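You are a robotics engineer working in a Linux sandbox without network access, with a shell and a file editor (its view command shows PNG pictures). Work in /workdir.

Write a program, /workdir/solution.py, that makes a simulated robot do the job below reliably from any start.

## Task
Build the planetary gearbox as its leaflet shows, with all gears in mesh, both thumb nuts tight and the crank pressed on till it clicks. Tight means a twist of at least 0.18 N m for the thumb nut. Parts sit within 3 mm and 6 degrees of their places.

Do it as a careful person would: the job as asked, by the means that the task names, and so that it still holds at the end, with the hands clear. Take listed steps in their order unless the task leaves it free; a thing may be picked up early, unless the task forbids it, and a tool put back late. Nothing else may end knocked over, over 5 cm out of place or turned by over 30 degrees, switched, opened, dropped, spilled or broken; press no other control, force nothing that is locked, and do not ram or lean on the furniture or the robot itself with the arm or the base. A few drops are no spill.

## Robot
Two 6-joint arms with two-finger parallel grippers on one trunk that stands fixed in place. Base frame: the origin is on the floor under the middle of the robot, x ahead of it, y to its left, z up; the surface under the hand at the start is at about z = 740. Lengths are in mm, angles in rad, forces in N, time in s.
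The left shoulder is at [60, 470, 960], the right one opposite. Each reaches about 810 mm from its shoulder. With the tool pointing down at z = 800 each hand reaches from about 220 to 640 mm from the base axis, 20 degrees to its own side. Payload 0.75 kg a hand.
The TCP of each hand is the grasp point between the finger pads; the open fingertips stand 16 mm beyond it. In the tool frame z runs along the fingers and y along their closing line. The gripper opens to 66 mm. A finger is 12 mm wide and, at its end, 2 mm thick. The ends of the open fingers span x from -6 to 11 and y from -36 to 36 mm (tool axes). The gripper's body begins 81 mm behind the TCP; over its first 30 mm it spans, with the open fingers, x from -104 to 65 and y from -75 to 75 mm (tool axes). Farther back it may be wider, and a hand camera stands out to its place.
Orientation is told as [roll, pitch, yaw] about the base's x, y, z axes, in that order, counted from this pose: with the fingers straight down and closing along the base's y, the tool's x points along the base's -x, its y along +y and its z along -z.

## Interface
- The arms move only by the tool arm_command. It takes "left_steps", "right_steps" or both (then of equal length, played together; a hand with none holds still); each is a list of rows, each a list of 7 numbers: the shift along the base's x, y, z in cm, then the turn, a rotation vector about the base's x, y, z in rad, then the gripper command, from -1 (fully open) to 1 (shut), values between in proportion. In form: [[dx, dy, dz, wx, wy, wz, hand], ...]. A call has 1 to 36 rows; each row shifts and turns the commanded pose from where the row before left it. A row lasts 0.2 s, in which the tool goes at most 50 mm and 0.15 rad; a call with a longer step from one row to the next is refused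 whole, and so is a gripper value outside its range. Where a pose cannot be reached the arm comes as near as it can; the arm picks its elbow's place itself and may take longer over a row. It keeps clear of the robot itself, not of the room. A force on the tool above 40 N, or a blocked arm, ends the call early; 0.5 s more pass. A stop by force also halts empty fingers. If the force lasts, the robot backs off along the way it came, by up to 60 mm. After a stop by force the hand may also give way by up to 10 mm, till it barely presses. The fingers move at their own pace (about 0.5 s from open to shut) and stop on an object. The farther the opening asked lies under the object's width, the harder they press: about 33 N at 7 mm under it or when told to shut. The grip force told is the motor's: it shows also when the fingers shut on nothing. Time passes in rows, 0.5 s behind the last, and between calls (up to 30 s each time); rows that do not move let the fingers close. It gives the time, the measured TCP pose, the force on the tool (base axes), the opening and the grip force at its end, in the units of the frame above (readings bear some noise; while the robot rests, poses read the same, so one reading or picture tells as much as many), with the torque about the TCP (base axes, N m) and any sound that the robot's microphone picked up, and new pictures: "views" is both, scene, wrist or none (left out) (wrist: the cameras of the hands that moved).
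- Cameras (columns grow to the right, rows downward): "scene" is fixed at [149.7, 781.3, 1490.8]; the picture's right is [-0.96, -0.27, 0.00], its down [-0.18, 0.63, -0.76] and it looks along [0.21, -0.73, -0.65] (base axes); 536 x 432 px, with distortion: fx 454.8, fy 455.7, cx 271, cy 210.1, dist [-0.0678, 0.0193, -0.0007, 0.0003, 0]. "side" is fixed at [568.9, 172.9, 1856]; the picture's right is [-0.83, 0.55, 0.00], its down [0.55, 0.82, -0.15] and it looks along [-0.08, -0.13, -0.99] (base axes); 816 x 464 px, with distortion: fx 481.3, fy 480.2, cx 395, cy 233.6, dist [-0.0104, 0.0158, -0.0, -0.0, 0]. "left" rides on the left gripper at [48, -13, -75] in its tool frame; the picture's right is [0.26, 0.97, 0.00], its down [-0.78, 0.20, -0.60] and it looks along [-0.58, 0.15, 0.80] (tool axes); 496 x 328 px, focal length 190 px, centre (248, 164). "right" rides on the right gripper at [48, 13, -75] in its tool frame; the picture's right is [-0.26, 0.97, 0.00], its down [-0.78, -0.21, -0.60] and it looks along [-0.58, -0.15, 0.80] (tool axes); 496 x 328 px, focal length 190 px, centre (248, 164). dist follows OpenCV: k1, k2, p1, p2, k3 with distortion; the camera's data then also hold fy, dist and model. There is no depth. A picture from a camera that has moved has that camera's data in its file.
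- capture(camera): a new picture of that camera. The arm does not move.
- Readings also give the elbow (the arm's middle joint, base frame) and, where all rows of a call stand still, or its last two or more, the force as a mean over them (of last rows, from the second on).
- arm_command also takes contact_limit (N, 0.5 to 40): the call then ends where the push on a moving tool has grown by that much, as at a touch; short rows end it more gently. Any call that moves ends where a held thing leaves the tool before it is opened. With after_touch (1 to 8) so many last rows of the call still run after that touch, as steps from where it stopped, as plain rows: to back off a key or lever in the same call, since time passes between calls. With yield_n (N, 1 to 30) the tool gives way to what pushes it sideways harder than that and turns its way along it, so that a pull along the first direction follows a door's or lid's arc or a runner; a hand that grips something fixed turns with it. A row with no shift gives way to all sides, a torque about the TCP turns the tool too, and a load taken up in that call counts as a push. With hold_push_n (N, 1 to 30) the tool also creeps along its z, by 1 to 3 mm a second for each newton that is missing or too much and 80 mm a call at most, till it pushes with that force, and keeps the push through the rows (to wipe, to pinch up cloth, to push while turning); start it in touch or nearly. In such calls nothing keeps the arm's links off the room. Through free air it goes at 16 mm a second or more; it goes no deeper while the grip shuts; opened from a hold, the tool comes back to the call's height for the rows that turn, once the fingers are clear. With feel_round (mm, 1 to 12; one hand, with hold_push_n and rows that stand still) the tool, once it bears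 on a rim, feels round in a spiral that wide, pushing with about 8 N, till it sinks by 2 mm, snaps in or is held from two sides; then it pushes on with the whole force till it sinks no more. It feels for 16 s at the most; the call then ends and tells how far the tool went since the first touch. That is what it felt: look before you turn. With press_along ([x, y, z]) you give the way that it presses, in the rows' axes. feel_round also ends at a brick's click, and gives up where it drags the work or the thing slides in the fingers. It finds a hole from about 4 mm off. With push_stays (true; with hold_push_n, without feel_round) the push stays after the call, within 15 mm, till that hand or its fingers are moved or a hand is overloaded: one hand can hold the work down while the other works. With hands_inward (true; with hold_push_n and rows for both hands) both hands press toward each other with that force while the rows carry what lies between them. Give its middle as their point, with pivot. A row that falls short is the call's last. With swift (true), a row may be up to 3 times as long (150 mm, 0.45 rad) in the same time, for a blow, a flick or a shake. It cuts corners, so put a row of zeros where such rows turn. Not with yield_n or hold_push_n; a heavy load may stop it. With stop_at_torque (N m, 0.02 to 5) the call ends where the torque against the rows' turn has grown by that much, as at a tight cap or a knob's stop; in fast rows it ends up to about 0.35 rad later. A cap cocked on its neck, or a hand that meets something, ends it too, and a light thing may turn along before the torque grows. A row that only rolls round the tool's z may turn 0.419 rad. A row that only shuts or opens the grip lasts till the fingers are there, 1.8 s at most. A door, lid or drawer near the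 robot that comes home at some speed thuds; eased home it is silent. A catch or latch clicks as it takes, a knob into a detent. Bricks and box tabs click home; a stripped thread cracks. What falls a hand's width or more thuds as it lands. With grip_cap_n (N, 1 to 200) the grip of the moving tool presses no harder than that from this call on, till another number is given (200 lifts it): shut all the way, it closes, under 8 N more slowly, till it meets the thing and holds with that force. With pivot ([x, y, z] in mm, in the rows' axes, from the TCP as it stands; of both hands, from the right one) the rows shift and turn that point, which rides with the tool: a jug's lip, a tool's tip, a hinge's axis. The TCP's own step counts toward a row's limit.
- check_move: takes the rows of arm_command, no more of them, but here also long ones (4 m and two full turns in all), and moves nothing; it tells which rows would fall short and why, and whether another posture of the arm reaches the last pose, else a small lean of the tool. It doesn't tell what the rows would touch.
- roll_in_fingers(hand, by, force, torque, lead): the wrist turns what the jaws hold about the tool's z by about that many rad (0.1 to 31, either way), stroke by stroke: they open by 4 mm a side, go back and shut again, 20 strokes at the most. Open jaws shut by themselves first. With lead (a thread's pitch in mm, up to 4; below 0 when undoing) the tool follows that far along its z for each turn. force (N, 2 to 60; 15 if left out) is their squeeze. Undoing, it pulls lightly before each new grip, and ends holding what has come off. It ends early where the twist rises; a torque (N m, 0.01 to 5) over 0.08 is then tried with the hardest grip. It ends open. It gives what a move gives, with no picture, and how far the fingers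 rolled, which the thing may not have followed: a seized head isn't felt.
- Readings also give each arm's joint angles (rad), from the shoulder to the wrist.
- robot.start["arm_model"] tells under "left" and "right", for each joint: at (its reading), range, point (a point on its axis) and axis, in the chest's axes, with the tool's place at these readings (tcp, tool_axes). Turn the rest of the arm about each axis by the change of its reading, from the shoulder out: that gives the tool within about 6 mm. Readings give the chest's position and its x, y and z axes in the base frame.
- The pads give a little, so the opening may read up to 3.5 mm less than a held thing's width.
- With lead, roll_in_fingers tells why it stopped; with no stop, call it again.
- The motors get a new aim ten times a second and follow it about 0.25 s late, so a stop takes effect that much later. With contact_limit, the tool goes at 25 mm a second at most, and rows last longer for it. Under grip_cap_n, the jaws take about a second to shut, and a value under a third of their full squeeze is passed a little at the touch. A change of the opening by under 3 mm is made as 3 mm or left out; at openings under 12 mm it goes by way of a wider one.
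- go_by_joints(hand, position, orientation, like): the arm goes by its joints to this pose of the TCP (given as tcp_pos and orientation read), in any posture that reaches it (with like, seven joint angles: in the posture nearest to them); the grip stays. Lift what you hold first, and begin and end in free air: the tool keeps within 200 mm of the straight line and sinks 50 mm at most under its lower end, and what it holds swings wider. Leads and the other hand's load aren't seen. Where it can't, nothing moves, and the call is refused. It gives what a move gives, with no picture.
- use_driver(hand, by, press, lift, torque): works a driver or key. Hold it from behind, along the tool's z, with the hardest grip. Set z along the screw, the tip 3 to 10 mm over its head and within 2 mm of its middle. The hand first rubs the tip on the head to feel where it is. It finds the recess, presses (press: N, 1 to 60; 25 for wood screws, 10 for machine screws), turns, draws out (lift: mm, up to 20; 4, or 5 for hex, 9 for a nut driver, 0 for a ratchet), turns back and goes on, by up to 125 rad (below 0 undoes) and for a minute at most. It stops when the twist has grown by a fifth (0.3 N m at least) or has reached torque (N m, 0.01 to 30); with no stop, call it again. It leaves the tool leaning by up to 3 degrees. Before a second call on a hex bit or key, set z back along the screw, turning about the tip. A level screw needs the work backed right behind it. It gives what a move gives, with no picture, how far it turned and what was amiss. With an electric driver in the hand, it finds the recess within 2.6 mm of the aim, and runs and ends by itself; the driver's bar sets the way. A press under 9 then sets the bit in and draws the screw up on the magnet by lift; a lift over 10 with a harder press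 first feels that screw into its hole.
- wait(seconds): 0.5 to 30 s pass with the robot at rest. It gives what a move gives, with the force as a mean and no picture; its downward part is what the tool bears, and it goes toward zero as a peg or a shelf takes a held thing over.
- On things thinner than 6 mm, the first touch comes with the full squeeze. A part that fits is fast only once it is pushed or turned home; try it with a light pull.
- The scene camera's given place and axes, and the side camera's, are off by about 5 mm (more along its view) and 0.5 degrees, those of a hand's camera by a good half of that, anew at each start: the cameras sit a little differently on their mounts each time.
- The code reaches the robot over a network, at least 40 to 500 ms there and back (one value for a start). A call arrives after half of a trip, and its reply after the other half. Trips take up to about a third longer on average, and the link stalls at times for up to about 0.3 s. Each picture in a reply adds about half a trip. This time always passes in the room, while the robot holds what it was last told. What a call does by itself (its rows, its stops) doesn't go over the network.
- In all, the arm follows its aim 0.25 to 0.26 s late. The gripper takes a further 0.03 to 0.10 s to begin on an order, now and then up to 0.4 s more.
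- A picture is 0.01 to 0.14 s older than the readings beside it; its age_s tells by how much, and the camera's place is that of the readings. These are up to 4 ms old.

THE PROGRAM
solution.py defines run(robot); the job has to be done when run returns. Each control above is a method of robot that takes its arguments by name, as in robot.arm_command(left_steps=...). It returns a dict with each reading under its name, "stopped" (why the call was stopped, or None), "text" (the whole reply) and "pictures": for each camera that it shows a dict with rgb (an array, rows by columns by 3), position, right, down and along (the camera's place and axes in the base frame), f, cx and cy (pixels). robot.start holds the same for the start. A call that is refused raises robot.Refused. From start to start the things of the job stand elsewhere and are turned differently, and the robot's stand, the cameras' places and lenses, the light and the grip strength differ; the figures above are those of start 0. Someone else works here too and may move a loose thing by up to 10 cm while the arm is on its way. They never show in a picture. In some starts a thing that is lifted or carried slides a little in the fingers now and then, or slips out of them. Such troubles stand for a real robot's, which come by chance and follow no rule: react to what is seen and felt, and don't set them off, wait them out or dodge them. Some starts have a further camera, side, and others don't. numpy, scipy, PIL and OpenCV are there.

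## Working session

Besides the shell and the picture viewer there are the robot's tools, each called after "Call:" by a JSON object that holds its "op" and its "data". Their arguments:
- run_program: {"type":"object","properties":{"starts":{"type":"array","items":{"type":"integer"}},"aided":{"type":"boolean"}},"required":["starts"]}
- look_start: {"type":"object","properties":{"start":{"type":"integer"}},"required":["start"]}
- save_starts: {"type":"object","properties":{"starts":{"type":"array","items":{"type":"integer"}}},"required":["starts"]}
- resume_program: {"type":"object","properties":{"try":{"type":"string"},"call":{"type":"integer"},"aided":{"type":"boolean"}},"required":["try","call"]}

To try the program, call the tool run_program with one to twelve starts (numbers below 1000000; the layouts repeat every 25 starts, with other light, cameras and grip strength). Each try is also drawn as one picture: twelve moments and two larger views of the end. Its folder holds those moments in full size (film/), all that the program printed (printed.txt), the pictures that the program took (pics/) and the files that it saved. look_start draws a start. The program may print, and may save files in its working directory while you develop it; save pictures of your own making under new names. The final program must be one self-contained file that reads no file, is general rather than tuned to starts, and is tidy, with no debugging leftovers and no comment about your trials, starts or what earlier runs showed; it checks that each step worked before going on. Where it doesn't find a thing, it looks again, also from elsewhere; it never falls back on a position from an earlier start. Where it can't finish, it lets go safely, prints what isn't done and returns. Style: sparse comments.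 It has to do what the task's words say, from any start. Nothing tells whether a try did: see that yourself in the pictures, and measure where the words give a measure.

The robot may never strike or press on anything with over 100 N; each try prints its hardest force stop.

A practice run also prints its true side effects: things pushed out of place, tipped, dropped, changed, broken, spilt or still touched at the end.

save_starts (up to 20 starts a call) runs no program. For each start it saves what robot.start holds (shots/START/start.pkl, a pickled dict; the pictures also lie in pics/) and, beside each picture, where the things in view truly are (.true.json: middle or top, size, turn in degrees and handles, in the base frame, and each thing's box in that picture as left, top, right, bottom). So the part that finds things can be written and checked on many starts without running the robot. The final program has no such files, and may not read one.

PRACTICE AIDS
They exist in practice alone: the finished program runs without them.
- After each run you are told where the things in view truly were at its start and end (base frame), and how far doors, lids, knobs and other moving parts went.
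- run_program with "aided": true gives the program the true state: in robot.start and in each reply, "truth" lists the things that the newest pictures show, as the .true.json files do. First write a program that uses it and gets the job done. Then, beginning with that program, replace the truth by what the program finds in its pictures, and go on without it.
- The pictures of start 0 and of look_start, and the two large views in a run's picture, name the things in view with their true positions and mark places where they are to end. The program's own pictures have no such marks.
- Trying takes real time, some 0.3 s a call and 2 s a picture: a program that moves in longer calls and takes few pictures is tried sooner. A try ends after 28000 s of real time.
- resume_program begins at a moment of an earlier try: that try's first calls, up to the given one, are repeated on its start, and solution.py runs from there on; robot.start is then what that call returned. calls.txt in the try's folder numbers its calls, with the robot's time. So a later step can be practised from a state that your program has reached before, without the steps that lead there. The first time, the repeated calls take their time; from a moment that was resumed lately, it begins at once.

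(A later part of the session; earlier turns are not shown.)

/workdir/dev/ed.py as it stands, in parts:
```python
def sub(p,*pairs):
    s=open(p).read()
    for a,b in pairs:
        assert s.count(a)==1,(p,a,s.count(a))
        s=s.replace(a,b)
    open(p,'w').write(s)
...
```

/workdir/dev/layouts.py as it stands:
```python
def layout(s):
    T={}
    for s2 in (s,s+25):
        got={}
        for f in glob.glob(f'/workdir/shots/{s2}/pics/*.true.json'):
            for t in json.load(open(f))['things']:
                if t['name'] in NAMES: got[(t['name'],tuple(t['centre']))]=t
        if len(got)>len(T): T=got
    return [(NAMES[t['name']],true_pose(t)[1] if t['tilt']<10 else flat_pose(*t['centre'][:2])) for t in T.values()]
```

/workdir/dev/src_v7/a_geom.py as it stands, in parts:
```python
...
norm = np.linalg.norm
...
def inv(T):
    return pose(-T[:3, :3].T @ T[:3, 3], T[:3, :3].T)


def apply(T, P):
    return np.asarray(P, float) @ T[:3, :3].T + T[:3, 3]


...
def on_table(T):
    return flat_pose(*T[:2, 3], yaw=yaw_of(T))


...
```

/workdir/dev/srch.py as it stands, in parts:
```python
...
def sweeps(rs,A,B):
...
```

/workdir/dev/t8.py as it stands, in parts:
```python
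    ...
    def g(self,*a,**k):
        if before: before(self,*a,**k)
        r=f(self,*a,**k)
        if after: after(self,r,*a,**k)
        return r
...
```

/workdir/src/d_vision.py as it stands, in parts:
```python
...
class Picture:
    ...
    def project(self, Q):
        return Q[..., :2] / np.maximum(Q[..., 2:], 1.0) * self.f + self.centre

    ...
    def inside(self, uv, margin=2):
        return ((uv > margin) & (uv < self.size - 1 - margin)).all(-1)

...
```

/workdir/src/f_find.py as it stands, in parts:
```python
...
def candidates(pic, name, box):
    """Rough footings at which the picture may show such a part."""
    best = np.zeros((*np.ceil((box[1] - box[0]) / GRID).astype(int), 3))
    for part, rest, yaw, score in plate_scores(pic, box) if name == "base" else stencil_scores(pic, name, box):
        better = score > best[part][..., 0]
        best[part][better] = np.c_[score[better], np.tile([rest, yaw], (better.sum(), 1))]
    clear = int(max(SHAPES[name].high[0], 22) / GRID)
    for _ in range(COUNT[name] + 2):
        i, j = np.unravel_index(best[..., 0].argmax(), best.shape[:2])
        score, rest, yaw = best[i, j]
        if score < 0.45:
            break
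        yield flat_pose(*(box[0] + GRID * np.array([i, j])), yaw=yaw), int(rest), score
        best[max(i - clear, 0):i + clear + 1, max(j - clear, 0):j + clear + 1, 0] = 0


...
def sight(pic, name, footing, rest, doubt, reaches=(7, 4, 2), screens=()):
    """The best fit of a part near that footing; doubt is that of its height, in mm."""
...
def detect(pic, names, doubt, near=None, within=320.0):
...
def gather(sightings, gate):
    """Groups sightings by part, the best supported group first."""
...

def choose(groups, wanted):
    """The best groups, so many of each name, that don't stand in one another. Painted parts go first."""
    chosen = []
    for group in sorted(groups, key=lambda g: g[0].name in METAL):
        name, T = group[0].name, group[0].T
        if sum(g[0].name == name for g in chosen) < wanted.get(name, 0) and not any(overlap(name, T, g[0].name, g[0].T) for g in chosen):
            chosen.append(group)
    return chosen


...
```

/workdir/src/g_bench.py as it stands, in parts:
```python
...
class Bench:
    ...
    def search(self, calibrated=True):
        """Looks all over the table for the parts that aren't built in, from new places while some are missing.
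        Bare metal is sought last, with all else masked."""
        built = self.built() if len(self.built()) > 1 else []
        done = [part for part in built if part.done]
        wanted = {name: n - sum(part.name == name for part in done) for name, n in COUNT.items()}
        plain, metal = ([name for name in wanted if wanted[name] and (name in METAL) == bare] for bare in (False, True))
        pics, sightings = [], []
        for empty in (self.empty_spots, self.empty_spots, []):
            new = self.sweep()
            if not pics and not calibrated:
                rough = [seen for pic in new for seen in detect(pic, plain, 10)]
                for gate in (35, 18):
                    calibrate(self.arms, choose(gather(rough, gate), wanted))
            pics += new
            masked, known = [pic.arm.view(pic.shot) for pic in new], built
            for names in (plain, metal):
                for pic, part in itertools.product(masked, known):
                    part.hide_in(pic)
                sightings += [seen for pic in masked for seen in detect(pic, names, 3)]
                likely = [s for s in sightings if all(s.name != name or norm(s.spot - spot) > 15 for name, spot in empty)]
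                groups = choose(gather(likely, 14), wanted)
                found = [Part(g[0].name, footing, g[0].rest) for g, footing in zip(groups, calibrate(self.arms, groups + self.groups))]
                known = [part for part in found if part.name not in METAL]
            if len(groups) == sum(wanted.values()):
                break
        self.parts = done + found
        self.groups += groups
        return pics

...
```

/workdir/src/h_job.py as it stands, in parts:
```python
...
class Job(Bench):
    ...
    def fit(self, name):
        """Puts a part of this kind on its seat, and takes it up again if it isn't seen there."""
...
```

```bash
cd /workdir && cat src/h_job.py
```

```text
# ---------------------------------------------------------------- the job

ORDER = ["bearing", "green", "ring", *["planet"] * 3, "red", "ring", *["planet"] * 3, "sun", "bridge", "nut", "nut", "crank"]
# The height of each part's underside on the base, and how far above it the part first meets its guide.
SEAT = dict(bearing=[10], green=[19], ring=[31, 51], planet=[36] * 3 + [56] * 3, red=[36], sun=[56], bridge=[71], nut=[79, 79], crank=[81])
ENTRY = dict(bearing=[55], green=[46], ring=[61, 41], planet=[15] * 6, red=[29], sun=[14], bridge=[21], nut=[13, 13], crank=[12])
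# How far above its seat a part may be let go; the fingers take it as deep as they fit.
DROPS = dict(planet=(4, 5.5, 7, 8.5), red=(6,), nut=(6,), crank=(1,))
# No higher above its seat than this, any part is safely on its guide.
GUIDED = 9.0
# How far above its seat a part may seem to stand; a nut rests on its thread, the bearing shows poorly.
LEEWAY = dict(nut=10.5, bearing=20.0)
# How far the hand may end beside its aim with the part on its guide; a planet's carrier may turn.
ASIDE = dict(ring=2.8, bridge=2.8, nut=2.8, planet=7.0)
# Where to aim beside the seat, try by try: along the tool's x and y, and turned, in mm at the studs.
NUDGES = [-0.5, 0, 0] + 1.4 * np.array([(0, 0, 0), (0, 0, 0), (-1, 0, 0), (1, 0, 0), (0, 0, 1), (0, 0, -1), (0, 1, 0), (0, -1, 0),
                                        (-2, 0, 0), (2, 0, 0), (0, 0, 2), (0, 0, -2)])
# The score of a good fit of the gearbox, by the number of its rings.
GOOD_FIT = (0.62, 0.5, 0.37)
STROKE = 2.85
# The twist to aim for, with a margin for its noisy reading.
TWIST = 0.3
# Small moves of the gearbox to try when it isn't seen at its place, the least first.
SHIFTS = [flat_pose(step * x, step * y, 0, step * turn / 90) for step, most in ((4.5, 1), (9, 6))
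          for x, y, turn in sorted(itertools.product(range(-most, most + 1), repeat=3), key=norm)]


class Job(Bench):
    # ------------------------------------------------ bringing the base within reach of both arms

    @property
    def home(self):
        return np.array([max(352.0, self.put_area[0, 0] + 80), 0.0])

    def home_cost(self, T):
        """Zero where both arms reach the post from above, and an arm with a nut on its side reaches both studs."""
        sides = {np.sign(nut.T[1, 3]) for nut in self.named("nut")} or {1}
        yaw = min(max(abs(wrap(yaw_of(T) - side * 35 * DEG, PI)) - 22 * DEG, 0) for side in sides)
        return max(norm(T[:2, 3] - self.home) - 15, 0) / 20 + yaw / (10 * DEG)

    @staticmethod
    def way(A, B, steps):
        turn = wrap(yaw_of(B) - yaw_of(A))
        return [flat_pose(*(A[:2, 3] + s * (B - A)[:2, 3]), yaw=yaw_of(A) + s * turn) for s in np.linspace(0, 1, steps)]

    def in_the_way(self, goal):
        way, found = self.way(self.base.T, goal, 9), []
        for part in self.loose():
            points = part.points[::5]
            gaps = [(np.abs(apply(inv(T), points)[:, :2]) - PLATE).max(1).min() for T in way]
            if (gaps < np.r_[0, 8, np.full(6, 14), 22]).any():
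                found.append(part)
        return found

    def plan_base(self):
        """The next move of the base: its grasp, its goal and the parts that lie in the way."""
        base, plans = self.base, []
        grasps = self.grasps(base, LEANS)
        for x, y, yaw in itertools.product((-6, 0, 6), (-7, 0, 7), np.arange(-170, 181, 10) * DEG):
            goal = flat_pose(*(self.home + [x, y]), yaw=yaw)
            turn = abs(wrap(yaw - yaw_of(base.T)))
            if turn < 100 * DEG:
                blockers, home = self.in_the_way(goal), self.home_cost(goal)
                plans.append((len(blockers) + 0.3 * turn + (home + 3) * (home > 0) + norm([x, y]) / 30, goal, blockers))
        for _, goal, blockers in sorted(plans, key=lambda plan: plan[0]):
            for grasp in grasps:
                if all(grasp.arm.room(shifted(T, 40 * UP) @ grasp.T) > 0.03 for T in self.way(base.T, goal, 5)[:0:-1]):
                    return grasp, goal, blockers
        raise Trouble("the base is out of reach")

    def bring_base(self):
        for _ in range(14):
            if self.home_cost(self.base.T) < 0.5:
                self.base.seat = np.eye(4)
                return
            self.base.seat = None
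            grasp, goal, blockers = self.plan_base()
            if blockers:
                keep_out = [apply(T, self.base.shape.skin * [1.08, 1.1, 1]) for T in self.way(self.base.T, goal, 9)]
                movable = [part for part in blockers if self.grasps(part, LEANS)] or blockers
                self.move_aside(movable[0], self.grasps, self.arms, keep_out)
            else:
                self.move_base(grasp, goal)
        raise Trouble("the base couldn't be brought within reach")

    def move_base(self, grasp, goal):
        """Carries the base by its post, just off the table."""
        base, arm = self.base, grasp.arm
        self.pick(base, grasp)
        lag, way = arm.lag.copy(), self.way(base.T, goal, 6)
        for T in way[:1] + way + [goal]:
            arm.go(shifted(T, 12 * UP) @ inv(arm.carried), pace=10)
        arm.lag = lag
        arm.go(goal @ inv(arm.carried), pace=3, free=False)
        base.T = on_table(arm.tool @ arm.carried)
        self.let_go(arm, grasp.opening, 70)
        if not self.inspect(arm, base):
            raise Trouble("the base isn't where it was put")

    # ------------------------------------------------ seats

    def seats(self, name):
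        """The poses on the base that the next part of this kind may take."""
        level = len(self.built(name))
        z, turns = SEAT[name][level], np.arange(0, 360, 30) * DEG
        if name in ("ring", "bridge"):
            return [flat_pose(0, 0, z, yaw) for yaw in (0, PI)]
        if name == "nut":
            far = np.sign(self.base.T[0, 0])
            return [flat_pose((-far if level else far) * STUD_X, 0, z, yaw) for yaw in turns]
        if name in ("red", "sun"):
            carrier = self.built("green" if name == "red" else "red")[0]
            return [flat_pose(0, 0, z, 4 * yaw_of(carrier.seat) + yaw) for yaw in turns]
        if name == "planet":
            carrier = self.built("green" if level < 3 else "red")[0]
            pins = apply(flat_pose(0, 0, z, yaw_of(carrier.seat)), PINS)
            free = [pin for pin in pins if all(norm(p.seat[:3, 3] - pin) > 15 for p in self.built(name))]
            return [flat_pose(*pin, 15 * DEG - 2 * heading(pin) + yaw) for pin in free for yaw in turns]
        return [flat_pose(0, 0, z, yaw) for yaw in turns]

    def best_seat(self, part, arm, hold, opening):
        """The cost and the pose of the handiest seat for a part with the tool at hold."""
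        others = self.obstacles(self.base.middle, [part])
        drop = DROPS.get(part.name, [0])[-1]
        rise = ENTRY[part.name][len(self.built(part.name))] + 25 - drop
        return min(((self.reach_cost(arm, self.base.T @ shifted(seat, drop * UP) @ hold, opening, others, rise, 0.2), seat)
                    for seat in self.seats(part.name)), key=lambda pair: pair[0])

    def takers(self, part):
        """The arms that could seat this part."""
        upright = Part(part.name, part.footing)
        grasps = [Grasp(arm, upright, middle, closing + flip, width, 0)
                  for arm in self.arms for middle, closing, width in holds(part.name, 0) for flip in (0, PI)]
        return [arm for arm in self.arms
                if any(self.best_seat(part, arm, g.T, g.width + 5)[0] < np.inf for g in grasps if g.arm is arm)] or self.arms

    def plan_fit(self, parts):
        """The best way to take one of these parts straight to its seat: the part and its grasp, or None."""
        plans = []
        for part in parts:
            grasps = [] if part.rest else self.grasps(part)
            for arm in self.arms:
                for grasp in [g for g in grasps if g.arm is arm][:1 if PERIOD[part.name] < 1 else 12]:
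                    plans.append((grasp.cost + self.best_seat(part, arm, grasp.T, grasp.width + 5)[0], part, grasp))
        cost, *plan = min(plans, key=lambda plan: plan[0], default=[np.inf])
        return plan if cost < np.inf else None

    def fetch(self, name):
        """Takes a part of this kind in a grasp that can seat it, after moving or turning it where need be."""
        for _ in range(5):
            parts = self.loose(name)
            if not parts:
                raise Trouble(f"the {name} wasn't found")
            plan = self.plan_fit(parts)
            if plan:
                self.pick(*plan)
                return plan
            part = min(parts, key=lambda p: min((g.cost for g in self.grasps(p, LEANS)), default=np.inf))
            if not part.rest:
                self.move_aside(part, lambda p: self.plan_fit([p]), self.takers(part))
            elif self.tipping_grasps(part):
                self.tip_up(part)
            else:
                self.move_aside(part, self.tipping_grasps, self.arms)
        raise Trouble(f"the {name} can't be taken to its seat")

    def tipping_grasps(self, part):
        return [g for g in self.grasps(part, (-44, -36, -29, 38, 29, 21)) if g.T[2, 2] < -0.3 and abs(g.T[0, 1]) > 0.9]

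    def tip_up(self, part):
        """Turns the crank from its side onto its underside."""
        side = np.sign(RESTS[part.name][part.rest][2, 1])
        tips = [side * a * DEG for a in (0, 9, 18, 27)]
        grasp, T = self.plan_move(part, self.tipping_grasps(part), lambda p: self.plan_fit([p]), self.takers(part), tips=tips)
        self.pick(part, grasp)
        self.put(grasp.arm, T)
        part.lay(on_table(part.T), 0)
        if not self.inspect(grasp.arm, part):
            raise Trouble("the crank didn't stand up")

    # ------------------------------------------------ fitting

    def place_gearbox(self, T):
        for part in self.built():
            part.T = T @ part.seat

    def match_gearbox(self, pic, T, reaches=(7, 4, 2), turn=0.1):
        """The fit of the base and of what is fixed to it, near the pose T."""
        back = inv(pic.eye)
        level = back @ flat_pose(*T[:3, 3], yaw_of(T))
        fixed = [part for part in self.built() if part.done and part.name in ("base", "ring", "bridge")]
        screens = [(part.shape, level @ part.seat) for part in self.built() if part not in fixed]
        screens += [(part.shape, back @ part.T) for part in [pic.arm.held] if part]
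        return fit_pose(pic, [(part.shape, part.seat) for part in fixed], level, [6, 6, 2, 0.008, 0.008, turn], screens, reaches)

    def find_gearbox(self, pic, guesses, tries):
        """Places the gearbox by the picture, trying ever farther round the guesses while nothing fits well."""
        fit = max((self.match_gearbox(pic, T, (5, 3, 2)) for T in guesses), key=lambda fit: fit.score)
        least, good = max(fit.score + 0.08, 0.33), GOOD_FIT[sum(ring.done for ring in self.built("ring"))]
        for k, (shift, T) in enumerate(itertools.islice(itertools.product(SHIFTS, guesses), tries)):
            if fit.score > good + 0.1 * (k < 60):
                break
            other = self.match_gearbox(pic, T @ shift)
            if other.score > max(least, fit.score):
                fit = max(other, self.match_gearbox(pic, pic.eye @ other.T), key=lambda fit: fit.score)
        if fit.score < 0.3:
            raise Trouble("the base isn't where it was")
        self.place_gearbox(pic.eye @ fit.T)

    def refind_gearbox(self):
        """Looks for the gearbox from farther off."""
        was = self.base.T
        pic = self.scan(self.handiest_arm(pose(was[:3, 3] + 100 * UP, DOWN)), [self.base.middle])[0]
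        plates = [T for T, _, _ in candidates(pic, "base", np.clip([was[:2, 3] - 150, was[:2, 3] + 150], *AREA))]
        self.find_gearbox(pic, [was] + [flat_pose(*T[:2, 3], yaw=yaw_of(was) + wrap(yaw_of(T) - yaw_of(was), PI)) for T in plates], 1500)

    def locate(self, arm, guesses=(), keep_turn=False):
        """Refits the gearbox, the turn of its top stage and the held part. Gives the picture."""
        pic = arm.look()
        if arm.held:
            self.check_hold(arm, pic)
        if keep_turn:
            self.place_gearbox(pic.eye @ self.match_gearbox(pic, self.base.T, (5, 3, 2), 0.001).T)
        else:
            self.find_gearbox(pic, [self.base.T, *guesses], 300)
        if self.built("green") and not self.built("sun"):
            self.match_stage(pic)
        return pic

    def match_stage(self, pic):
        """Finds how far the top carrier has turned; its planets roll along in their ring."""
        carrier = (self.built("red") or self.built("green"))[0]
        stage = [carrier] + [planet for planet in self.built("planet") if planet.seat[2, 3] > carrier.seat[2, 3] + 5]
        back = inv(pic.eye)
        screens = [(p.shape, back @ p.T) for p in self.built() + [pic.arm.held] if p and p not in stage]

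        def seats(turn):
            return [flat_pose(0, 0, 0, turn) @ p.seat @ flat_pose(0, 0, 0, 0 if p is carrier else -3 * turn) for p in stage]

        def score(turn):
            parts = [(p.shape, seat) for p, seat in zip(stage, seats(turn))]
            return fit_pose(pic, parts, back @ self.base.T, [0.3, 0.3, 0.3, 0.003, 0.003, 0.001], screens, (2,)).score
        for most in (9, 60):
            best, turn = max((score(turn), turn) for turn in np.arange(-most, most + 1) * DEG)
            if best > 0.3:
                break
        if best > 0.21:
            for part, seat in zip(stage, seats(turn)):
                part.seat = seat
            self.place_gearbox(self.base.T)

    def nearest_seat(self, name, seat):
        return min(self.seats(name), key=lambda other: norm(offset(seat, other) * [1, 1, 1, 30, 30, 30]))

    def line_up(self, part, grasp, nudge):
        """Brings the held part just over its guide. Gives its seat and the tool's pose for it.
        The bridge hides the studs there, so it is first held across them to see how the base is turned."""
        arm, entry = grasp.arm, ENTRY[part.name][len(self.built(part.name))]
        seat = self.best_seat(part, arm, inv(arm.carried), grasp.width + 5)[1]

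        def target(height):
            T = self.base.T @ seat @ flat_pose(0, 0, entry + height, nudge[2] / STUD_X)
            return T @ inv(arm.carried) @ pose([*nudge[:2], 0])
        self.latest = part, grasp, seat, inv(self.base.T) @ target(0)
        askew = -0.6 * np.sign(arm.side * arm.solve(target(25))[5]) if part.name == "bridge" else 0
        self.travel(arm, self.aloft(arm, target(25) @ pose(R=rot_z(askew)), TABLE + 125))
        for k, (height, across) in enumerate(((14, 1.5), (4.5, 0.8), (4.5, 0.5))):
            self.locate(arm, keep_turn=bool(k and askew))
            seat = self.nearest_seat(part.name, seat)
            if arm.room(target(height)) < -0.1 or target(height)[2, 2] > -np.cos(13 * DEG):
                raise Trouble(f"the {part.name} has turned too far in the fingers")
            arm.descend(target(height), across, 2)
        return seat, target(-entry)

    def twist_in(self, arm, T):
        """Turns a caught part to and fro till it sinks, and lowers it on to T."""
        caught = arm.tool[2, 3]
        for angle in (0.1, -0.2, 0.3, -0.4):
            if arm.roll(angle, pace=0.04) or arm.tool[2, 3] < caught - 2.5:
                break
        self.lower(arm, T)

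    def insert(self, part, grasp):
        """Lowers the held part to its seat, and lines it up anew while it catches. Gives that seat."""
        arm = grasp.arm
        for nudge in NUDGES:
            seat, seated = self.line_up(part, grasp, nudge)
            others = self.obstacles(self.base.middle, [part])
            for drop in DROPS.get(part.name, [0]):
                T = shifted(seated, drop * UP)
                if hand_gap(T, grasp.width + 5, others) > 0.5:
                    break
            slack = min(4, GUIDED - drop)
            if self.lower(arm, T) > slack and PERIOD[part.name] < PI:
                self.twist_in(arm, T)
            miss = arm.miss(T)
            if -miss[2] < slack and norm(miss[:2]) < ASIDE.get(part.name, 4.5):
                return seat
        raise Trouble(f"the {part.name} doesn't go in")

    def is_seated(self, arm, part):
        """Looks whether a built part stands on its seat."""
        pic = self.locate(arm)
        back = inv(pic.eye)
        screens = [(shape, back @ T) for shape, T in self.screens(part.middle, [part])]
        fits = {z: fit_pose(pic, [(part.shape, np.eye(4))], back @ shifted(part.T, z * UP), [0.7, 0.7, 4, 0.03, 0.03, 0.15], screens, (5, 3, 2))
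                for z in (0, 6, 13)}
        fit = fits[max(fits, key=lambda z: fits[z].score - 0.004 * z)]
        off = offset(part.T, pic.eye @ fit.T)
        return fit.score > 0.33 and norm(off[:2]) < 2.8 and off[2] < LEEWAY.get(part.name, 4.5)

    def set_in(self, part, grasp):
        """Lets the held part go on its seat, and lifts the hand to where it sees the gearbox."""
        part.seat = self.insert(part, grasp)
        part.T = self.base.T @ part.seat
        self.latest = part, grasp, part.seat, inv(self.base.T) @ grasp.arm.tool
        self.let_go(grasp.arm, grasp.width + 5, 115 - part.seat[2, 3])

    def come_back(self):
        """Goes over the latest part again; it isn't on the table, so it is still on the gearbox."""
        part, grasp, seat, left_at = self.latest
        part.seat, part.T = seat, self.base.T @ seat
        self.parts.append(part)
        self.use(grasp.arm)
        grasp.arm.set_opening(grasp.width + 5)
        self.travel(grasp.arm, self.aloft(grasp.arm, self.base.T @ left_at, TABLE + 140))

    def fit(self, name):
        """Puts a part of this kind on its seat, and takes it up again if it isn't seen there."""
        if len(self.built()) < 2:
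            self.bring_base()
        if self.latest and not self.latest[0].done and len(self.named(name)) < COUNT[name]:
            self.come_back()
        else:
            self.set_in(*self.fetch(name))
        for _ in range(3):
            part, grasp, _, left_at = self.latest
            if self.is_seated(grasp.arm, part):
                return part
            grasp.arm.descend(self.base.T @ left_at, 1.0, tries=3)
            self.close_on(part, grasp)
            part.seat = None
            self.set_in(part, grasp)
        raise Trouble(f"the {name} doesn't stay on its seat")

    def build(self, name):
        part = self.fit(name)
        if name == "crank":
            self.press_on()
        part.done = True

    # ------------------------------------------------ nuts and crank

    def handiest_arm(self, T):
        arm = max(self.arms, key=lambda arm: min(arm.room(arm.rolled(shifted(T, z * UP), 0)) for z in (0, 25)) + 0.1 * (arm is self.active))
        self.use(arm)
        return arm

    def screw_down(self):
        """Turns the latest nut down its stud, stroke by stroke, till it is tight."""
        nut = self.latest[0]

        def over_nut(height):
            return pose(apply(self.base.T, [*nut.seat[:2, 3], 86 + TIP + height]), DOWN)
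        arm, drags, peaks, stopped, guesses = self.handiest_arm(over_nut(0)), [], [], None, []
        arm.set_opening(39)
        self.travel(arm, arm.rolled(over_nut(25), 0))
        self.locate(arm)
        for _ in range(22):
            arm.go(arm.rolled(over_nut(4), -STROKE))
            drags.append(-arm.twist)
            self.locate(arm, guesses)
            arm.descend(arm.rolled(over_nut(0), -STROKE), 0.7, 1.5)
            arm.rest(arm.rolled(over_nut(0), -STROKE))
            arm.open_to(0)
            if abs(arm.width - 24.5) > 4:
                self.let_go(arm, 39)
                raise Trouble("the nut wasn't gripped")
            if stopped:
                peaks.append(self.tighten(arm, np.mean(drags)))
                guesses = [turned(self.base.T, -a * DEG * UP, nut.T[:3, 3]) for a in (7, 14, 21, 28, 35)]
                if max(peaks) > max(TWIST - 0.02 * len(peaks), 0.21):
                    self.let_go(arm, 39, 20)
                    self.locate(arm, guesses)
                    return
            if not stopped or peaks[-1] < 0.06:
                stopped = arm.roll(STROKE - arm.side * arm.q[5], still=0, stop_at_torque=0.12)
            self.let_go(arm, 39, 4)
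        raise Trouble("the nut doesn't get tight")

    @staticmethod
    def tighten(arm, drag):
        """Turns on in small steps while the twist grows, bearing down so that the base stays put.
        Gives the most twist that the nut took."""
        arm.rest(push=9)
        twists, means = [], [0.0]
        for step in range(60):
            arm.roll(0.03)
            twists.append(arm.twist - drag)
            means.append(sum(twists[-4:]) / 4)
            if means[-1] > TWIST or step > np.argmax(means) + 8:
                break
        return max(means)

    def press_on(self):
        """Presses on the crank's hub with a fingertip on either side of the shaft, till it clicks."""
        crank, grasp = self.latest[:2]
        arm = grasp.arm

        def over_hub(height):
            return shifted(crank.T @ grasp.T, (9 + height) * UP)
        arm.set_opening(17)
        self.travel(arm, over_hub(20))
        for height in (8, 4, 3):
            self.locate(arm)
            arm.descend(over_hub(height), 0.5, 1.5)
        arm.clicked = False
        self.lower(arm, over_hub(0))
        for push in range(8, 44, 3):
            if arm.clicked or arm.rest(over_hub(0), push):
                break
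        arm.rest(over_hub(0))
        arm.go(over_hub(30), pace=10)
        if not arm.clicked:
            raise Trouble("the crank didn't click")

    # ------------------------------------------------ the whole job

    def free_hands(self):
        for arm in self.arms:
            if arm.held and arm.width > 3:
                self.put(arm, arm.taken_from)
            arm.held = None

    def recover(self):
        """Frees the hands and looks at everything anew."""
        self.free_hands()
        if len(self.built()) > 1:
            self.refind_gearbox()
        self.search()

    def attempt(self, step):
        self.empty_spots = []
        for tries in range(7):
            try:
                if tries:
                    self.recover()
                return step()
            except (Trouble, self.robot.Refused) as error:
                trouble = error
        raise Trouble(trouble)

    def retire(self):
        for action in (self.free_hands, *(functools.partial(self.park, arm) for arm in self.arms)):
            try:
                action()
            except (Trouble, self.robot.Refused) as trouble:
                print(f"While clearing the hands: {trouble}.")


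def run(robot):
    job = Job(robot)
    to_do = [("finding the parts", job.survey), ("placing the base", job.bring_base)]
    for name in ORDER:
        to_do += [(f"the {name}", functools.partial(job.build, name))] + [("tightening the nut", job.screw_down)] * (name == "nut")
    try:
        while to_do:
            job.attempt(to_do[0][1])
            del to_do[0]
    except Trouble as trouble:
        print(f"Stopped because {trouble}. Not done: {', '.join(what for what, _ in to_do)}.")
    job.retire()
```

```bash
cd /workdir && cat dev/srch2.py dev/ed.py dev/wrap.py dev/t8.py dev/mk.sh; ls dev runs | head -150
```

```text
exec(open('/workdir/dev/srch.py').read().split("if __name__")[0])
_ch=choose;LAST=[None]
def choose(groups,wanted):
    LAST[0]=groups;return _ch(groups,wanted)
for rs in sys.argv[1:]:
    J,cal=sweeps(rs,1,49)
    try: J.search(cal)
    except Exception as e: print(rs,repr(e))
    print(rs,len(J.parts),' | '.join(nm+' '+' '.join('%s n%d w%.2f s%.2f'%(g[0].spot,len(g),sum(s.weight for s in g),g[0].fit.score) for g in [g for g in LAST[0] if g[0].name==nm][:2]) for nm in METAL),flush=True)
def sub(p,*pairs):
    s=open(p).read()
    for a,b in pairs:
        assert s.count(a)==1,(p,a,s.count(a))
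        s=s.replace(a,b)
    open(p,'w').write(s)
def between(p,a,b):
    s=open(p).read();i=s.index(a);return s[i:s.index(b,i)] if b else s[i:]
A,B,C,D,E,F,G,H=('/workdir/src/'+n+'.py' for n in 'a_geom b_shape c_parts d_vision e_arm f_find g_bench h_job'.split())


# ======== dev only ========
import pickle, time, os, traceback, sys
np.set_printoptions(precision=2, suppress=True, linewidth=200)
LOG = []
def rec(kind, **kw):
    if not OUT: OUT.append(open('log.pkl','wb'))
    LOG.append(dict(kind=kind, **kw));pickle.dump(LOG[-1],OUT[0]);del LOG[:-60]
OUT=[]
class Abort(Exception): pass
LIMIT=[1700]
class Proxy:
    def __init__(s, robot):
        s._r, s.start, s.Refused, s.n, s.truth, s.t = robot, robot.start, robot.Refused, 0, {}, 0
    def __getattr__(s, name):
        f = getattr(s._r, name)
        def call(**kw):
            if s.n>LIMIT[0]: raise Abort()
            r = f(**kw); s.n += 1; s.t = r.get('t', s.t)
            rec('call', name=name, args=kw, reply=r, n=s.n)
            return r
        return call
_go = Arm.go
def go(self, *poses, **kw):
    b = dict(q0=self.q.copy(), aim0=self.aim.copy(), lag=self.lag.copy(), want=self.solve(poses[-1]))
    out = _go(self, *poses, **kw)
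    rec('go', hand=self.name, q=self.q.copy(), aim=self.aim.copy(), miss=self.tool[:3, 3] - poses[-1][:3, 3], free=kw.get('free', True) and not out, **b)
    return out
Arm.go = go
def dump():
    OUT[0].flush()

NAMES={'gearbox base':'base','thrust bearing':'bearing','pulley carrier':'green','geared carrier':'red','ring gear':'ring','planet gear':'planet','sun gear':'sun','bridge bar':'bridge','thumb nut':'nut','hand crank':'crank'}
def truth(name, near):
    for e in LOG[::-1][:40]:
        T=[t for t in (e.get('reply') or {}).get('truth') or [] if NAMES.get(t['name'])==name and norm(np.array(t['centre'])-near)<40]
        if T:
            t=min(T,key=lambda t:norm(np.array(t['centre'])-near));return f"{t['centre']} yaw {t['yaw']} tilt {t['tilt']} z {t['foot_top_z']}"
_fit=fit_pose
def fit_pose(pic, parts, T, spread, screens=(), *a, **kw):
    f=_fit(pic, parts, T, spread, screens, *a, **kw)
    nm=lambda s:next((n for n in SHAPES if SHAPES[n] is s),'?')
    if DEBUG[0]: rec('fit',n=PROXY[0].n,who=sys._getframe(1).f_code.co_name,parts=[(nm(s),p) for s,p in parts],T0=T,T=f.T,score=f.score,share=f.share,count=f.count,info=f.info,spread=spread,screens=[(nm(s),p) for s,p in screens],eye=pic.eye if pic.arm else None,mount=pic.arm.mount if pic.arm else None)
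    return f
DEBUG=[False];PROXY=[None]
def save_state(B,tag=''):
    keep=B.robot
    class P(pickle.Pickler):
        def persistent_id(s,o):
            if o is keep: return 'robot'
            if isinstance(o,Shape): return next(n for n in SHAPES if SHAPES[n] is o)
        def reducer_override(s,o):
            if type(o).__name__ in CLASSES and type(o) is globals()[type(o).__name__]:
                return dict,([('__cls',type(o).__name__)],),None,None,iter((k,v) for k,v in o.__dict__.items() if k!='reply')
            return NotImplemented
    P(open(f'state{keep.n}.pkl','wb')).dump(B)
CLASSES=('Bench','Job','Arm','Part','Sighting','Fit','Grasp')
def load_state(path,robot):
    class U(pickle.Unpickler):
        def persistent_load(s,i): return robot if i=='robot' else SHAPES[i]
    memo={}
    def fix(o):
        if id(o) in memo: return memo[id(o)][1]
        if isinstance(o,dict) and '__cls' in o:
            n=object.__new__(globals()[o['__cls']]);memo[id(o)]=(o,n)
            for k,v in o.items():
                if k!='__cls': setattr(n,k,fix(v))
            return n
        if isinstance(o,list): return [fix(v) for v in o]
        if isinstance(o,tuple): return tuple(fix(v) for v in o)
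        if isinstance(o,dict): return {k:fix(v) for k,v in o.items()}
        return o
    return fix(U(open(path,'rb')).load())
def hook(cls,name,after=None,before=None):
    f=getattr(cls,name)
    def g(self,*a,**k):
        if before: before(self,*a,**k)
        r=f(self,*a,**k)
        if after: after(self,r,*a,**k)
        return r
    setattr(cls,name,g)
LINES=[];SHORT=[]
def note(*a,loud=False):
    s=f'[{PROXY[0].n}] '+' '.join(str(x) for x in a);LINES.append(s);rec('note',text=s,n=PROXY[0].n)
    open('notes.txt','a').write(s+'\n')
    if loud: SHORT.append(s)
def r1(x): return np.round(x,1)
hook(Bench,'pick',lambda B,r,p,g:note('pick',p.name,g.arm.name,'lean',round(g.lean/DEG),'at',r1(p.T[:3,3]),'w',g.arm.width,'cost',r1(g.cost)))
hook(Bench,'put',lambda B,r,a,T:note('put',r1(T[:3,3])))
hook(Bench,'search',lambda B,r,*a,**k:note('search',len(B.parts),[n for n in COUNT if len(B.named(n))!=COUNT[n]],loud=len(B.parts)!=17))
hook(Bench,'lower',lambda B,r,a,T:note('lower',a.held and a.held.name,'short',r1(r),'miss',r1(a.miss(T)[:2]),'F',a.force))
hook(Job,'insert',lambda B,r,p,g:note('inserted',p.name,r1((inv(B.base.T)@g.arm.tool@g.arm.carried)[:3,3]-r[:3,3])))
def _seated(B,r,a,p):
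    f=max((e for e in LOG[-3:] if e['kind']=='fit'),key=lambda e:e['score']);o=offset(p.T,f['eye']@f['T'])
    note('stands',p.name,r1(o[2]),r,'score %.2f'%f['score'],r1(o[:2]),truth(p.name,p.middle),loud=not r)
hook(Job,'is_seated',_seated)
_learn=Arm.learn
def learn(s,way,far):
    a=s.aim;_learn(s,way,far)
    if s.aim is not a: d=(s.forward(s.aim)-s.forward(a))[:3,3];note('reaim',r1(d),loud=norm(d)>20)
Arm.learn=learn
_t=Job.tighten
def tighten(arm,drag):
    r=_t(arm,drag);note('tighten',round(r,2),'drag',round(drag,2));return r
Job.tighten=staticmethod(tighten)
_ch=Bench.check_hold
def check_hold(B,arm,pic):
    g=arm.gripped;_ch(B,arm,pic)
    if arm.gripped is not g: d=offset(pose([2.6,0,12]),arm.gripped@inv(g)@pose([2.6,0,12]));note('slid',arm.held.name,r1(d[:3]),r1(d[3:]/DEG),loud=True)
Bench.check_hold=check_hold
_play=Arm.play
def play(self,aims,still=1,**o):
    r=_play(self,aims,still,**o)
    if r and 'torque grew' not in r: note('STOP',r[:130],loud='feel_round' not in o)
    if 'feel_round' in o: note('feel',[l for l in self.reply['text'].split('\n') if 'first touch' in l],r is None,loud=False);SHORT.append(f'[{PROXY[0].n}] feel '+self.held.name)
    if self.reply.get('heard'): note('heard',self.reply['heard'],self.force,loud=True)
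    return r
Arm.play=play
_init=Trouble.__init__
Trouble.__init__=lambda s,m:(note('TROUBLE',m,loud=isinstance(m,str)),_init(s,m))[1]
FIRST=[0];RESUME=[None]
def run(robot):
    robot=PROXY[0]=Proxy(robot);rec('start',reply=robot.start)
    try:
        job=load_state(RESUME[0],robot) if RESUME[0] else Job(robot)
        if RESUME[0]: robot.n=int(RESUME[0].split('state')[-1][:-4]);DEBUG[0]=True
        to_do=[("finding the parts",job.survey),("placing the base",job.bring_base)]
        for name in ORDER: to_do+=[(f"the {name}", functools.partial(job.build, name))]+[("tightening the nut", job.screw_down)]*(name=="nut")
        try:
            for k in range(getattr(job,'k',0),len(to_do)):
                note('STEP',k,to_do[k][0]);job.attempt(to_do[k][1]);DEBUG[0]=True;job.k=k+1;save_state(job)
                if k==0: note('crank',[(p.rest,r1(p.T[:2,3]),round(yaw_of(p.T)/DEG)) for p in job.named('crank')],'leaflet',r1(job.leaflet[0]),r1(job.leaflet[-23]))
            SHORT.append('DONE')
        except Abort: SHORT.append('ABORTED at '+to_do[k][0]);return
        except Trouble as e: SHORT.append(f'FAILED at {to_do[k][0]}: {e}')
        job.retire()
    finally:
        dump();print(' | '.join(SHORT)[-900:])
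#!/bin/bash
cd /workdir; cat src/[a-z]_*.py "$@" > solution.py; python3 -m py_compile solution.py && wc -l solution.py
dev:
an9.py
at.py
bias.py
body.pkl
body.py
body2.py
bodyR.pkl
bs.py
bw.py
cal5.pkl
cal5.py
cal5b.py
catch.py
cfg.py
cmd.py
cmd2.py
cmd3.py
crop.py
det.pkl
det.py
dims.py
dims2.out
dims2.py
dims3.py
dry.py
dry2.py
ed.py
edge.py
fing.pkl
fing0.py
fing1.py
fits.py
gos.py
holes.py
home.py
hy.py
hy2.py
hy3.py
hyst.npy
hyst.py
hyst2.py
jt.py
kin.py
lag.py
lagc.py
layouts.py
lib.py
loc.py
mk.sh
names.py
odd.py
onestud.py
ov.py
pl.py
pl2.py
plot.py
pnp0.py
prof.py
radial.py
refit.py
rel.py
resurvey.py
resync.py
seg.py
sheet.py
short.py
show.py
slips.py
so.py
src_v1
src_v2
src_v3
src_v4
src_v5
src_v6
src_v7
srch.py
srch2.py
srch3.py
stage.py
stiff.py
summ.py
sunph.py
t1.py
t10.py
t2.py
t3.py
t4.py
t5.py
t6.py
t7.py
t8.py
t9.py
tri.py
tw.py
tw2.py
txt.py
txt2.py
v
walk.py
where.py
wrap.py
x1.py
x_lib.py
zoom.py

runs:
003_start0
004_start0
005_start25
006_start25
007_start25
008_start25
009_start0
009_start1
009_start2
009_start3
010_start1
011_start1
012_start1
013_start1
014_start13
015_start13
016_start13
017_start13
018_start13
019_start13
020_start13
021_start13
022_start13
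023_start13
024_start13
025_start13
026_start13
027_start13
028_start13
029_start13
030_start1
030_start2
030_start3
031_start1
031_start2
031_start3
032_start4
032_start5
032_start6
032_start7
032_start8
032_start9
```

```bash
cd /workdir && cat dev/srch.py dev/srch3.py dev/lib.py dev/dry.py; nproc; df -h /workdir | tail -1
```

```text
exec(open('/workdir/dev/lib.py').read())
exec(open('/workdir/dev/wrap.py').read().split("DEBUG=[False];PROXY=[None]")[1].split('def hook')[0])
np.set_printoptions(precision=0,suppress=True)
# srch.py RUN:START A B: replay a search on the logged pictures
def sweeps(rs,A,B):
    d=rundir(*rs.split(':'));f=open(d+'/log.pkl','rb');shots=[];st=None
    while True:
        try: e=pickle.load(f)
        except EOFError: break
        if e['kind']=='start': st=e['reply']
        if e['kind']=='call' and e['n']>B: break
        if e['kind']=='call' and e['name']=='capture' and e['n']>=A: h=e['args']['camera'];shots.append((h,e['reply']['pictures'][h]))
    S=[x for x in (int(p.split('state')[-1][:-4]) for p in glob.glob(d+'/state*.pkl')) if x<=A]
    if S: J=load_state(f'{d}/state{max(S)}.pkl',None)
    else:
        J=Job(Fake(st))
        for a in J.arms:
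            k=next(i for i,s in enumerate(shots) if s[0]==a.name);a.find_mount([st['pictures'][a.name],shots.pop(k)[1]])
    J.empty_spots=[]
    for a in J.arms: a.width=65.9
    todo=[[J.arms[h=='right'].view(s) for h,s in shots[k:k+20]] for k in range(0,len(shots),20)]
    J.sweep=lambda:todo.pop(0) if todo else []
    return J,bool(S)
if __name__=='__main__':
    J,cal=sweeps(sys.argv[1],int(sys.argv[2]),int(sys.argv[3]));t=time.time();n=len(J.groups)
    J.search(cal);print(len(J.parts),'%.0fs'%(time.time()-t),[(g[0].name,g[0].rest,g[0].spot,len(g),round(sum(s.weight for s in g),2)) for g in J.groups[n:] if g[0].name in sys.argv[4:]])
exec(open('/workdir/dev/srch.py').read().split("if __name__")[0])
TRUE={'043:15':(586,-244),'043:24':(317,-161),'041:18':(441,-341),'041:21':(317,-28),'043:1':(302,-167),'043:2':(287,38)}
for rs in sys.argv[1:]:
    J,cal=sweeps(rs,1,49);sw=J.sweep;keep=[]
    J.sweep=lambda:(keep.append(sw()),keep[-1])[1]
    J.search(cal);p=np.array(TRUE[rs],float);out=[]
    for pic in keep[0]:
        Q=apply(inv(pic.eye),[*p,750]);uv=pic.project(Q)
        if not(Q[2]>20 and pic.inside(uv,10) and sample(pic.free,uv[None,None])[0,0]>.5) or norm(Q)>420: continue
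        for part in J.parts:
            if part.name not in METAL: part.hide_in(pic)
        box=np.array([p-50,p+50]);sc=[np.nanmax(np.nan_to_num(s,nan=-1)) for _,_,_,s in stencil_scores(pic,'sun',box)]
        s=sight(pic,'sun',flat_pose(*p),0,3);b=sight(pic,'bearing',flat_pose(*p),0,3)
        out.append('d%.0f st%.2f f%.2f/%.2f sh%.2f'%(norm(Q),max(sc,default=-1),s.fit.score,b.fit.score,s.fit.share))
    print(rs,' | '.join(out),flush=True)
import sys,glob,pickle,os,time,json
sys.path.insert(0,'/workdir/dev')
exec(''.join(open(f).read() for f in sorted(glob.glob('/workdir/src/[a-z]_*.py'))))
from sheet import sheet
np.set_printoptions(precision=2,suppress=True,linewidth=200)
_s=open('/workdir/dev/ov.py').read()
exec(_s[_s.index('NAMES='):_s.index('def dark_free')])
def rundir(run,start=None): return sorted(glob.glob(f'/workdir/runs/{int(run):03d}_start'+('*' if start is None else str(start))))[0]
def readlog(path,first=False):
    L=[];f=open(path,'rb')
    while True:
        try: e=pickle.load(f)
        except (EOFError,pickle.UnpicklingError): return L
        if isinstance(e,list): return e
        L.append(e)
        if first: return L
def load(run,start=None):
    d=rundir(run,start);L=readlog(d+'/log.pkl')
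    if len(L[0]['reply'].get('pictures') or {})<2:
        for d0 in sorted(glob.glob('/workdir/runs/*_'+d.split('_')[-1]+'/log.pkl'))[::-1]:
            st=readlog(d0,True)[0]
            if len(st['reply'].get('pictures') or {})>2: L[0]=st;break
    return L
class Fake:
    def __init__(s,start): s.start=start
def replay(L):
    """arms and the pictures they took"""
    st=L[0]['reply'];arms={h:Arm(Fake(st),h) for h in('left','right')}
    for h,a in arms.items(): a.find_mount([st['pictures'][h]])
    pics=[]
    for e in L:
        if e['kind']=='call':
            r=e['reply']
            if 'left_tcp_pos' in r:
                for a in arms.values(): a.take(r)
            for h in arms:
                if h in (r.get('pictures') or {}):
                    p=arms[h].view(r['pictures'][h]);p.truth=r.get('truth');p.n=e['n'];pics.append(p)
    return arms,pics
def masked(pic):
    im=pic.raw[:,:,::-1].astype(np.uint8).copy()
    cs,_=cv2.findContours((pic.free<.5).astype(np.uint8),cv2.RETR_LIST,cv2.CHAIN_APPROX_SIMPLE)
    cv2.drawContours(im,cs,-1,(255,0,255),1);return im
exec(open('/workdir/dev/lib.py').read());exec(open('/workdir/dev/layouts.py').read())
st=pickle.load(open('/workdir/shots/0/start.pkl','rb'))
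class Dry(Job):
    def pick(s,part,g):
        g.arm.held,g.arm.carried=part,inv(g.T);s.ev.append(f"{part.name[:2]}{g.arm.name[0].upper()}"+(f"{g.lean/DEG:.0f}" if g.lean else ''))
    def put(s,arm,T): arm.held.T=T;arm.held=None;s.ev[-1]='('+s.ev[-1]+')'
    def inspect(s,*a): return True
    def move_base(s,g,goal): s.base.T=goal;s.ev.append(f"[base{g.arm.name[0]}{g.lean/DEG:.0f} {yaw_of(goal)/DEG:.0f}]")
    def fit(s,name,count=0):
        part,g=s.fetch(name);c,seat=s.best_seat(part,g.arm,g.T,g.width+5)
        part.seat,part.T=seat,s.base.T@seat;g.arm.held=None
        if c+g.cost>8: T=part.T@g.T;s.ev[-1]+=f'!{g.cost:.0f}+{c:.0f}(room{min(g.arm.room(T),g.arm.room(shifted(T,45*UP))):.2f})'
def crank_true(s):
    for s2 in (s,s+25):
        for f in glob.glob(f'/workdir/shots/{s2}/pics/*.true.json'):
            for t in json.load(open(f))['things']:
                if t['name']=='hand crank': return t
if __name__=='__main__':
  for k in map(int,sys.argv[1:]):
    B=Dry(Fake(st));B.ev=[];t0=time.time()
    for n,T in layout(k):
        if n=='crank':
            t=crank_true(k);F=flat_pose(*t['centre'][:2],yaw=t['yaw']*DEG)
            B.parts.append(Part(n,F@pose([-15,10,0]),2))
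        else: B.parts.append(Part(n,T))
    rng=np.random.default_rng(k)
    for n in ('crank','nut'):
      while len(B.named(n))<COUNT[n]:
        F=flat_pose(rng.uniform(290,640),rng.uniform(-300,300),yaw=rng.uniform(0,6.3));p=Part(n,F,2*(n=='crank'))
        if min(norm(q.points[::3,None,:2]-p.points[None,::9,:2],axis=2).min() for q in B.parts)>25 and not any(overlap(q.name,q.T,n,F) for q in B.parts): B.parts.append(p)
    B.leaflet=apply(flat_pose(735,0),[[0.55*z-3,y,z] for y in np.arange(-220,221,8) for z in np.arange(0,270,12)])
    P=np.vstack([p.points for p in B.parts]);B.put_area=np.array([[float(os.environ.get('EDGE',245)),P[:,1].min()-10],[640,P[:,1].max()+10]])
    try:
        B.bring_base()
        for n in ORDER:
            if B.loose(n): B.fit(n)
            else: B.ev.append('-'+n)
    except (Trouble,IndexError) as e: B.ev.append('FAIL '+str(e))
    print(k,len(B.parts),f'{time.time()-t0:.0f}s',' '.join(B.ev),flush=True)
2
/dev/vda        252G   11G   71G  13% /
```

```bash
cd /workdir && cat > /tmp/e1.py <<'EOF'
exec(open('/workdir/dev/ed.py').read())
sub(F,("""        if score < 0.45:
            break""","""        if score < (0.33 if name == "sun" else 0.45):
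            break"""),
("""def choose(groups, wanted):""",'''def detect_metal(pics, names):
    """Bare metal shows poorly, so each likely place is tried for each part in all pictures that look at it."""
    groups = gather([seen for pic in pics for seen in detect(pic, names, 3)], 14)
    places = []
    for group in groups:
        if len(places) < 7 and all(norm(group[0].spot - T[:2, 3]) > 8 for T in places):
            places.append(on_table(group[0].T))
    for pic, T, name in itertools.product(pics, places, names):
        Q = apply(inv(pic.eye), T[:3, 3])
        if Q[2] > 20 and norm(Q) < 400 and pic.inside(pic.project(Q)):
            seen = sight(pic, name, T, 0, 3)
            if seen.weight > 0.03:
                yield seen


def choose(groups, wanted):'''))
sub(G,("""                sightings += [seen for pic in masked for seen in detect(pic, names, 3)]
""","""                sightings += detect_metal(masked, metal) if names is metal else [s for pic in masked for s in detect(pic, plain, 3)]
"""))
EOF
python3 /tmp/e1.py; ls runs | sed -n 35,200p | tr '\n' ' '
cat > dev/srch2.py <<'EOF'
exec(open('/workdir/dev/srch.py').read().split("if __name__")[0])
exec(open('/workdir/dev/layouts.py').read())
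_ch=choose;LAST=[None]
def choose(groups,wanted):
    LAST[0]=groups;return _ch(groups,wanted)
for rs in sys.argv[1:]:
    J,cal=sweeps(rs,1,49);t=time.time()
    try: J.search(cal)
    except Exception as e: print(rs,repr(e))
    tr={n:T[:2,3] for n,T in layout(int(rs.split(':')[1])%25)}
    def tag(g): return next((n[0].upper() for n in METAL if n in tr and norm(tr[n]-g[0].spot)<25),'x')
    print(rs,len(J.parts),'%.0fs'%(time.time()-t),' | '.join(nm+' '+' '.join('%s n%d w%.2f s%.2f;'%(tag(g),len(g),sum(s.weight for s in g),g[0].fit.score) for g in [g for g in LAST[0] if g[0].name==nm][:3]) for nm in METAL),flush=True)
EOF
export OMP_NUM_THREADS=1
python3 dev/srch2.py 043:15 043:24 041:18 043:1 043:3 > /tmp/o1 2>&1 &
python3 dev/srch2.py 041:21 041:16 043:2 043:19 043:20 > /tmp/o2 2>&1; wait; cat /tmp/o1 /tmp/o2
```

```text
031_start2 031_start3 032_start4 032_start5 032_start6 032_start7 032_start8 032_start9 033_start4 035_start10 035_start11 035_start12 035_start13 035_start14 035_start22 035_start24 035_start6 036_start11 037_start11 038_start11 039_start11 040_start11 040_start13 040_start24 040_start6 041_start0 041_start15 041_start16 041_start17 041_start18 041_start19 041_start20 041_start21 042_start20 043_start1 043_start15 043_start19 043_start2 043_start20 043_start23 043_start24 043_start3 044_start24 045_start24 046_start20 043:15 17 37s sun S n4 w0.74 s0.66; B n2 w0.11 s0.53; | bearing B n4 w1.22 s0.83; S n6 w0.80 s0.52; x n2 w0.11 s0.38;
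043:24 17 42s sun S n4 w1.07 s0.68; B n3 w0.14 s0.37; x n1 w0.04 s0.89; | bearing B n6 w2.21 s0.85; S n4 w0.75 s0.64; x n2 w0.17 s0.43;
041:18 17 40s sun S n9 w1.34 s0.64; B n1 w0.03 s0.34; | bearing B n5 w1.44 s0.76; S n9 w1.29 s0.59;
043:1 17 37s sun S n3 w0.87 s0.71; B n4 w0.29 s0.45; | bearing B n6 w1.73 s0.76; S n3 w0.54 s0.56; x n1 w0.04 s0.40;
043:3 17 37s sun S n13 w2.47 s0.61; | bearing S n14 w2.15 s0.61; B n6 w1.56 s0.75; S n1 w0.12 s0.43;
041:21 17 45s sun S n2 w0.21 s0.56; B n1 w0.06 s0.36; x n1 w0.03 s0.58; | bearing B n5 w1.52 s0.81; S n2 w0.30 s0.63; x n3 w0.15 s0.50;
041:16 16 42s sun B n1 w0.06 s0.37; | bearing B n5 w1.54 s0.80; x n2 w0.07 s0.42; x n1 w0.06 s0.50;
043:2 17 36s sun S n2 w0.56 s0.66; B n1 w0.06 s0.39; | bearing B n7 w1.88 s0.78; S n2 w0.46 s0.59; x n1 w0.11 s0.65;
043:19 17 34s sun S n2 w0.62 s0.70; B n1 w0.07 s0.56; x n1 w0.04 s0.63; | bearing B n4 w1.19 s0.76; S n2 w0.41 s0.57; x n3 w0.14 s0.58;
043:20 17 37s sun S n12 w2.90 s0.70; x n2 w0.12 s0.43; x n1 w0.05 s0.46; | bearing S n9 w1.37 s0.58; B n4 w1.34 s0.79; S n4 w0.51 s0.54;
```

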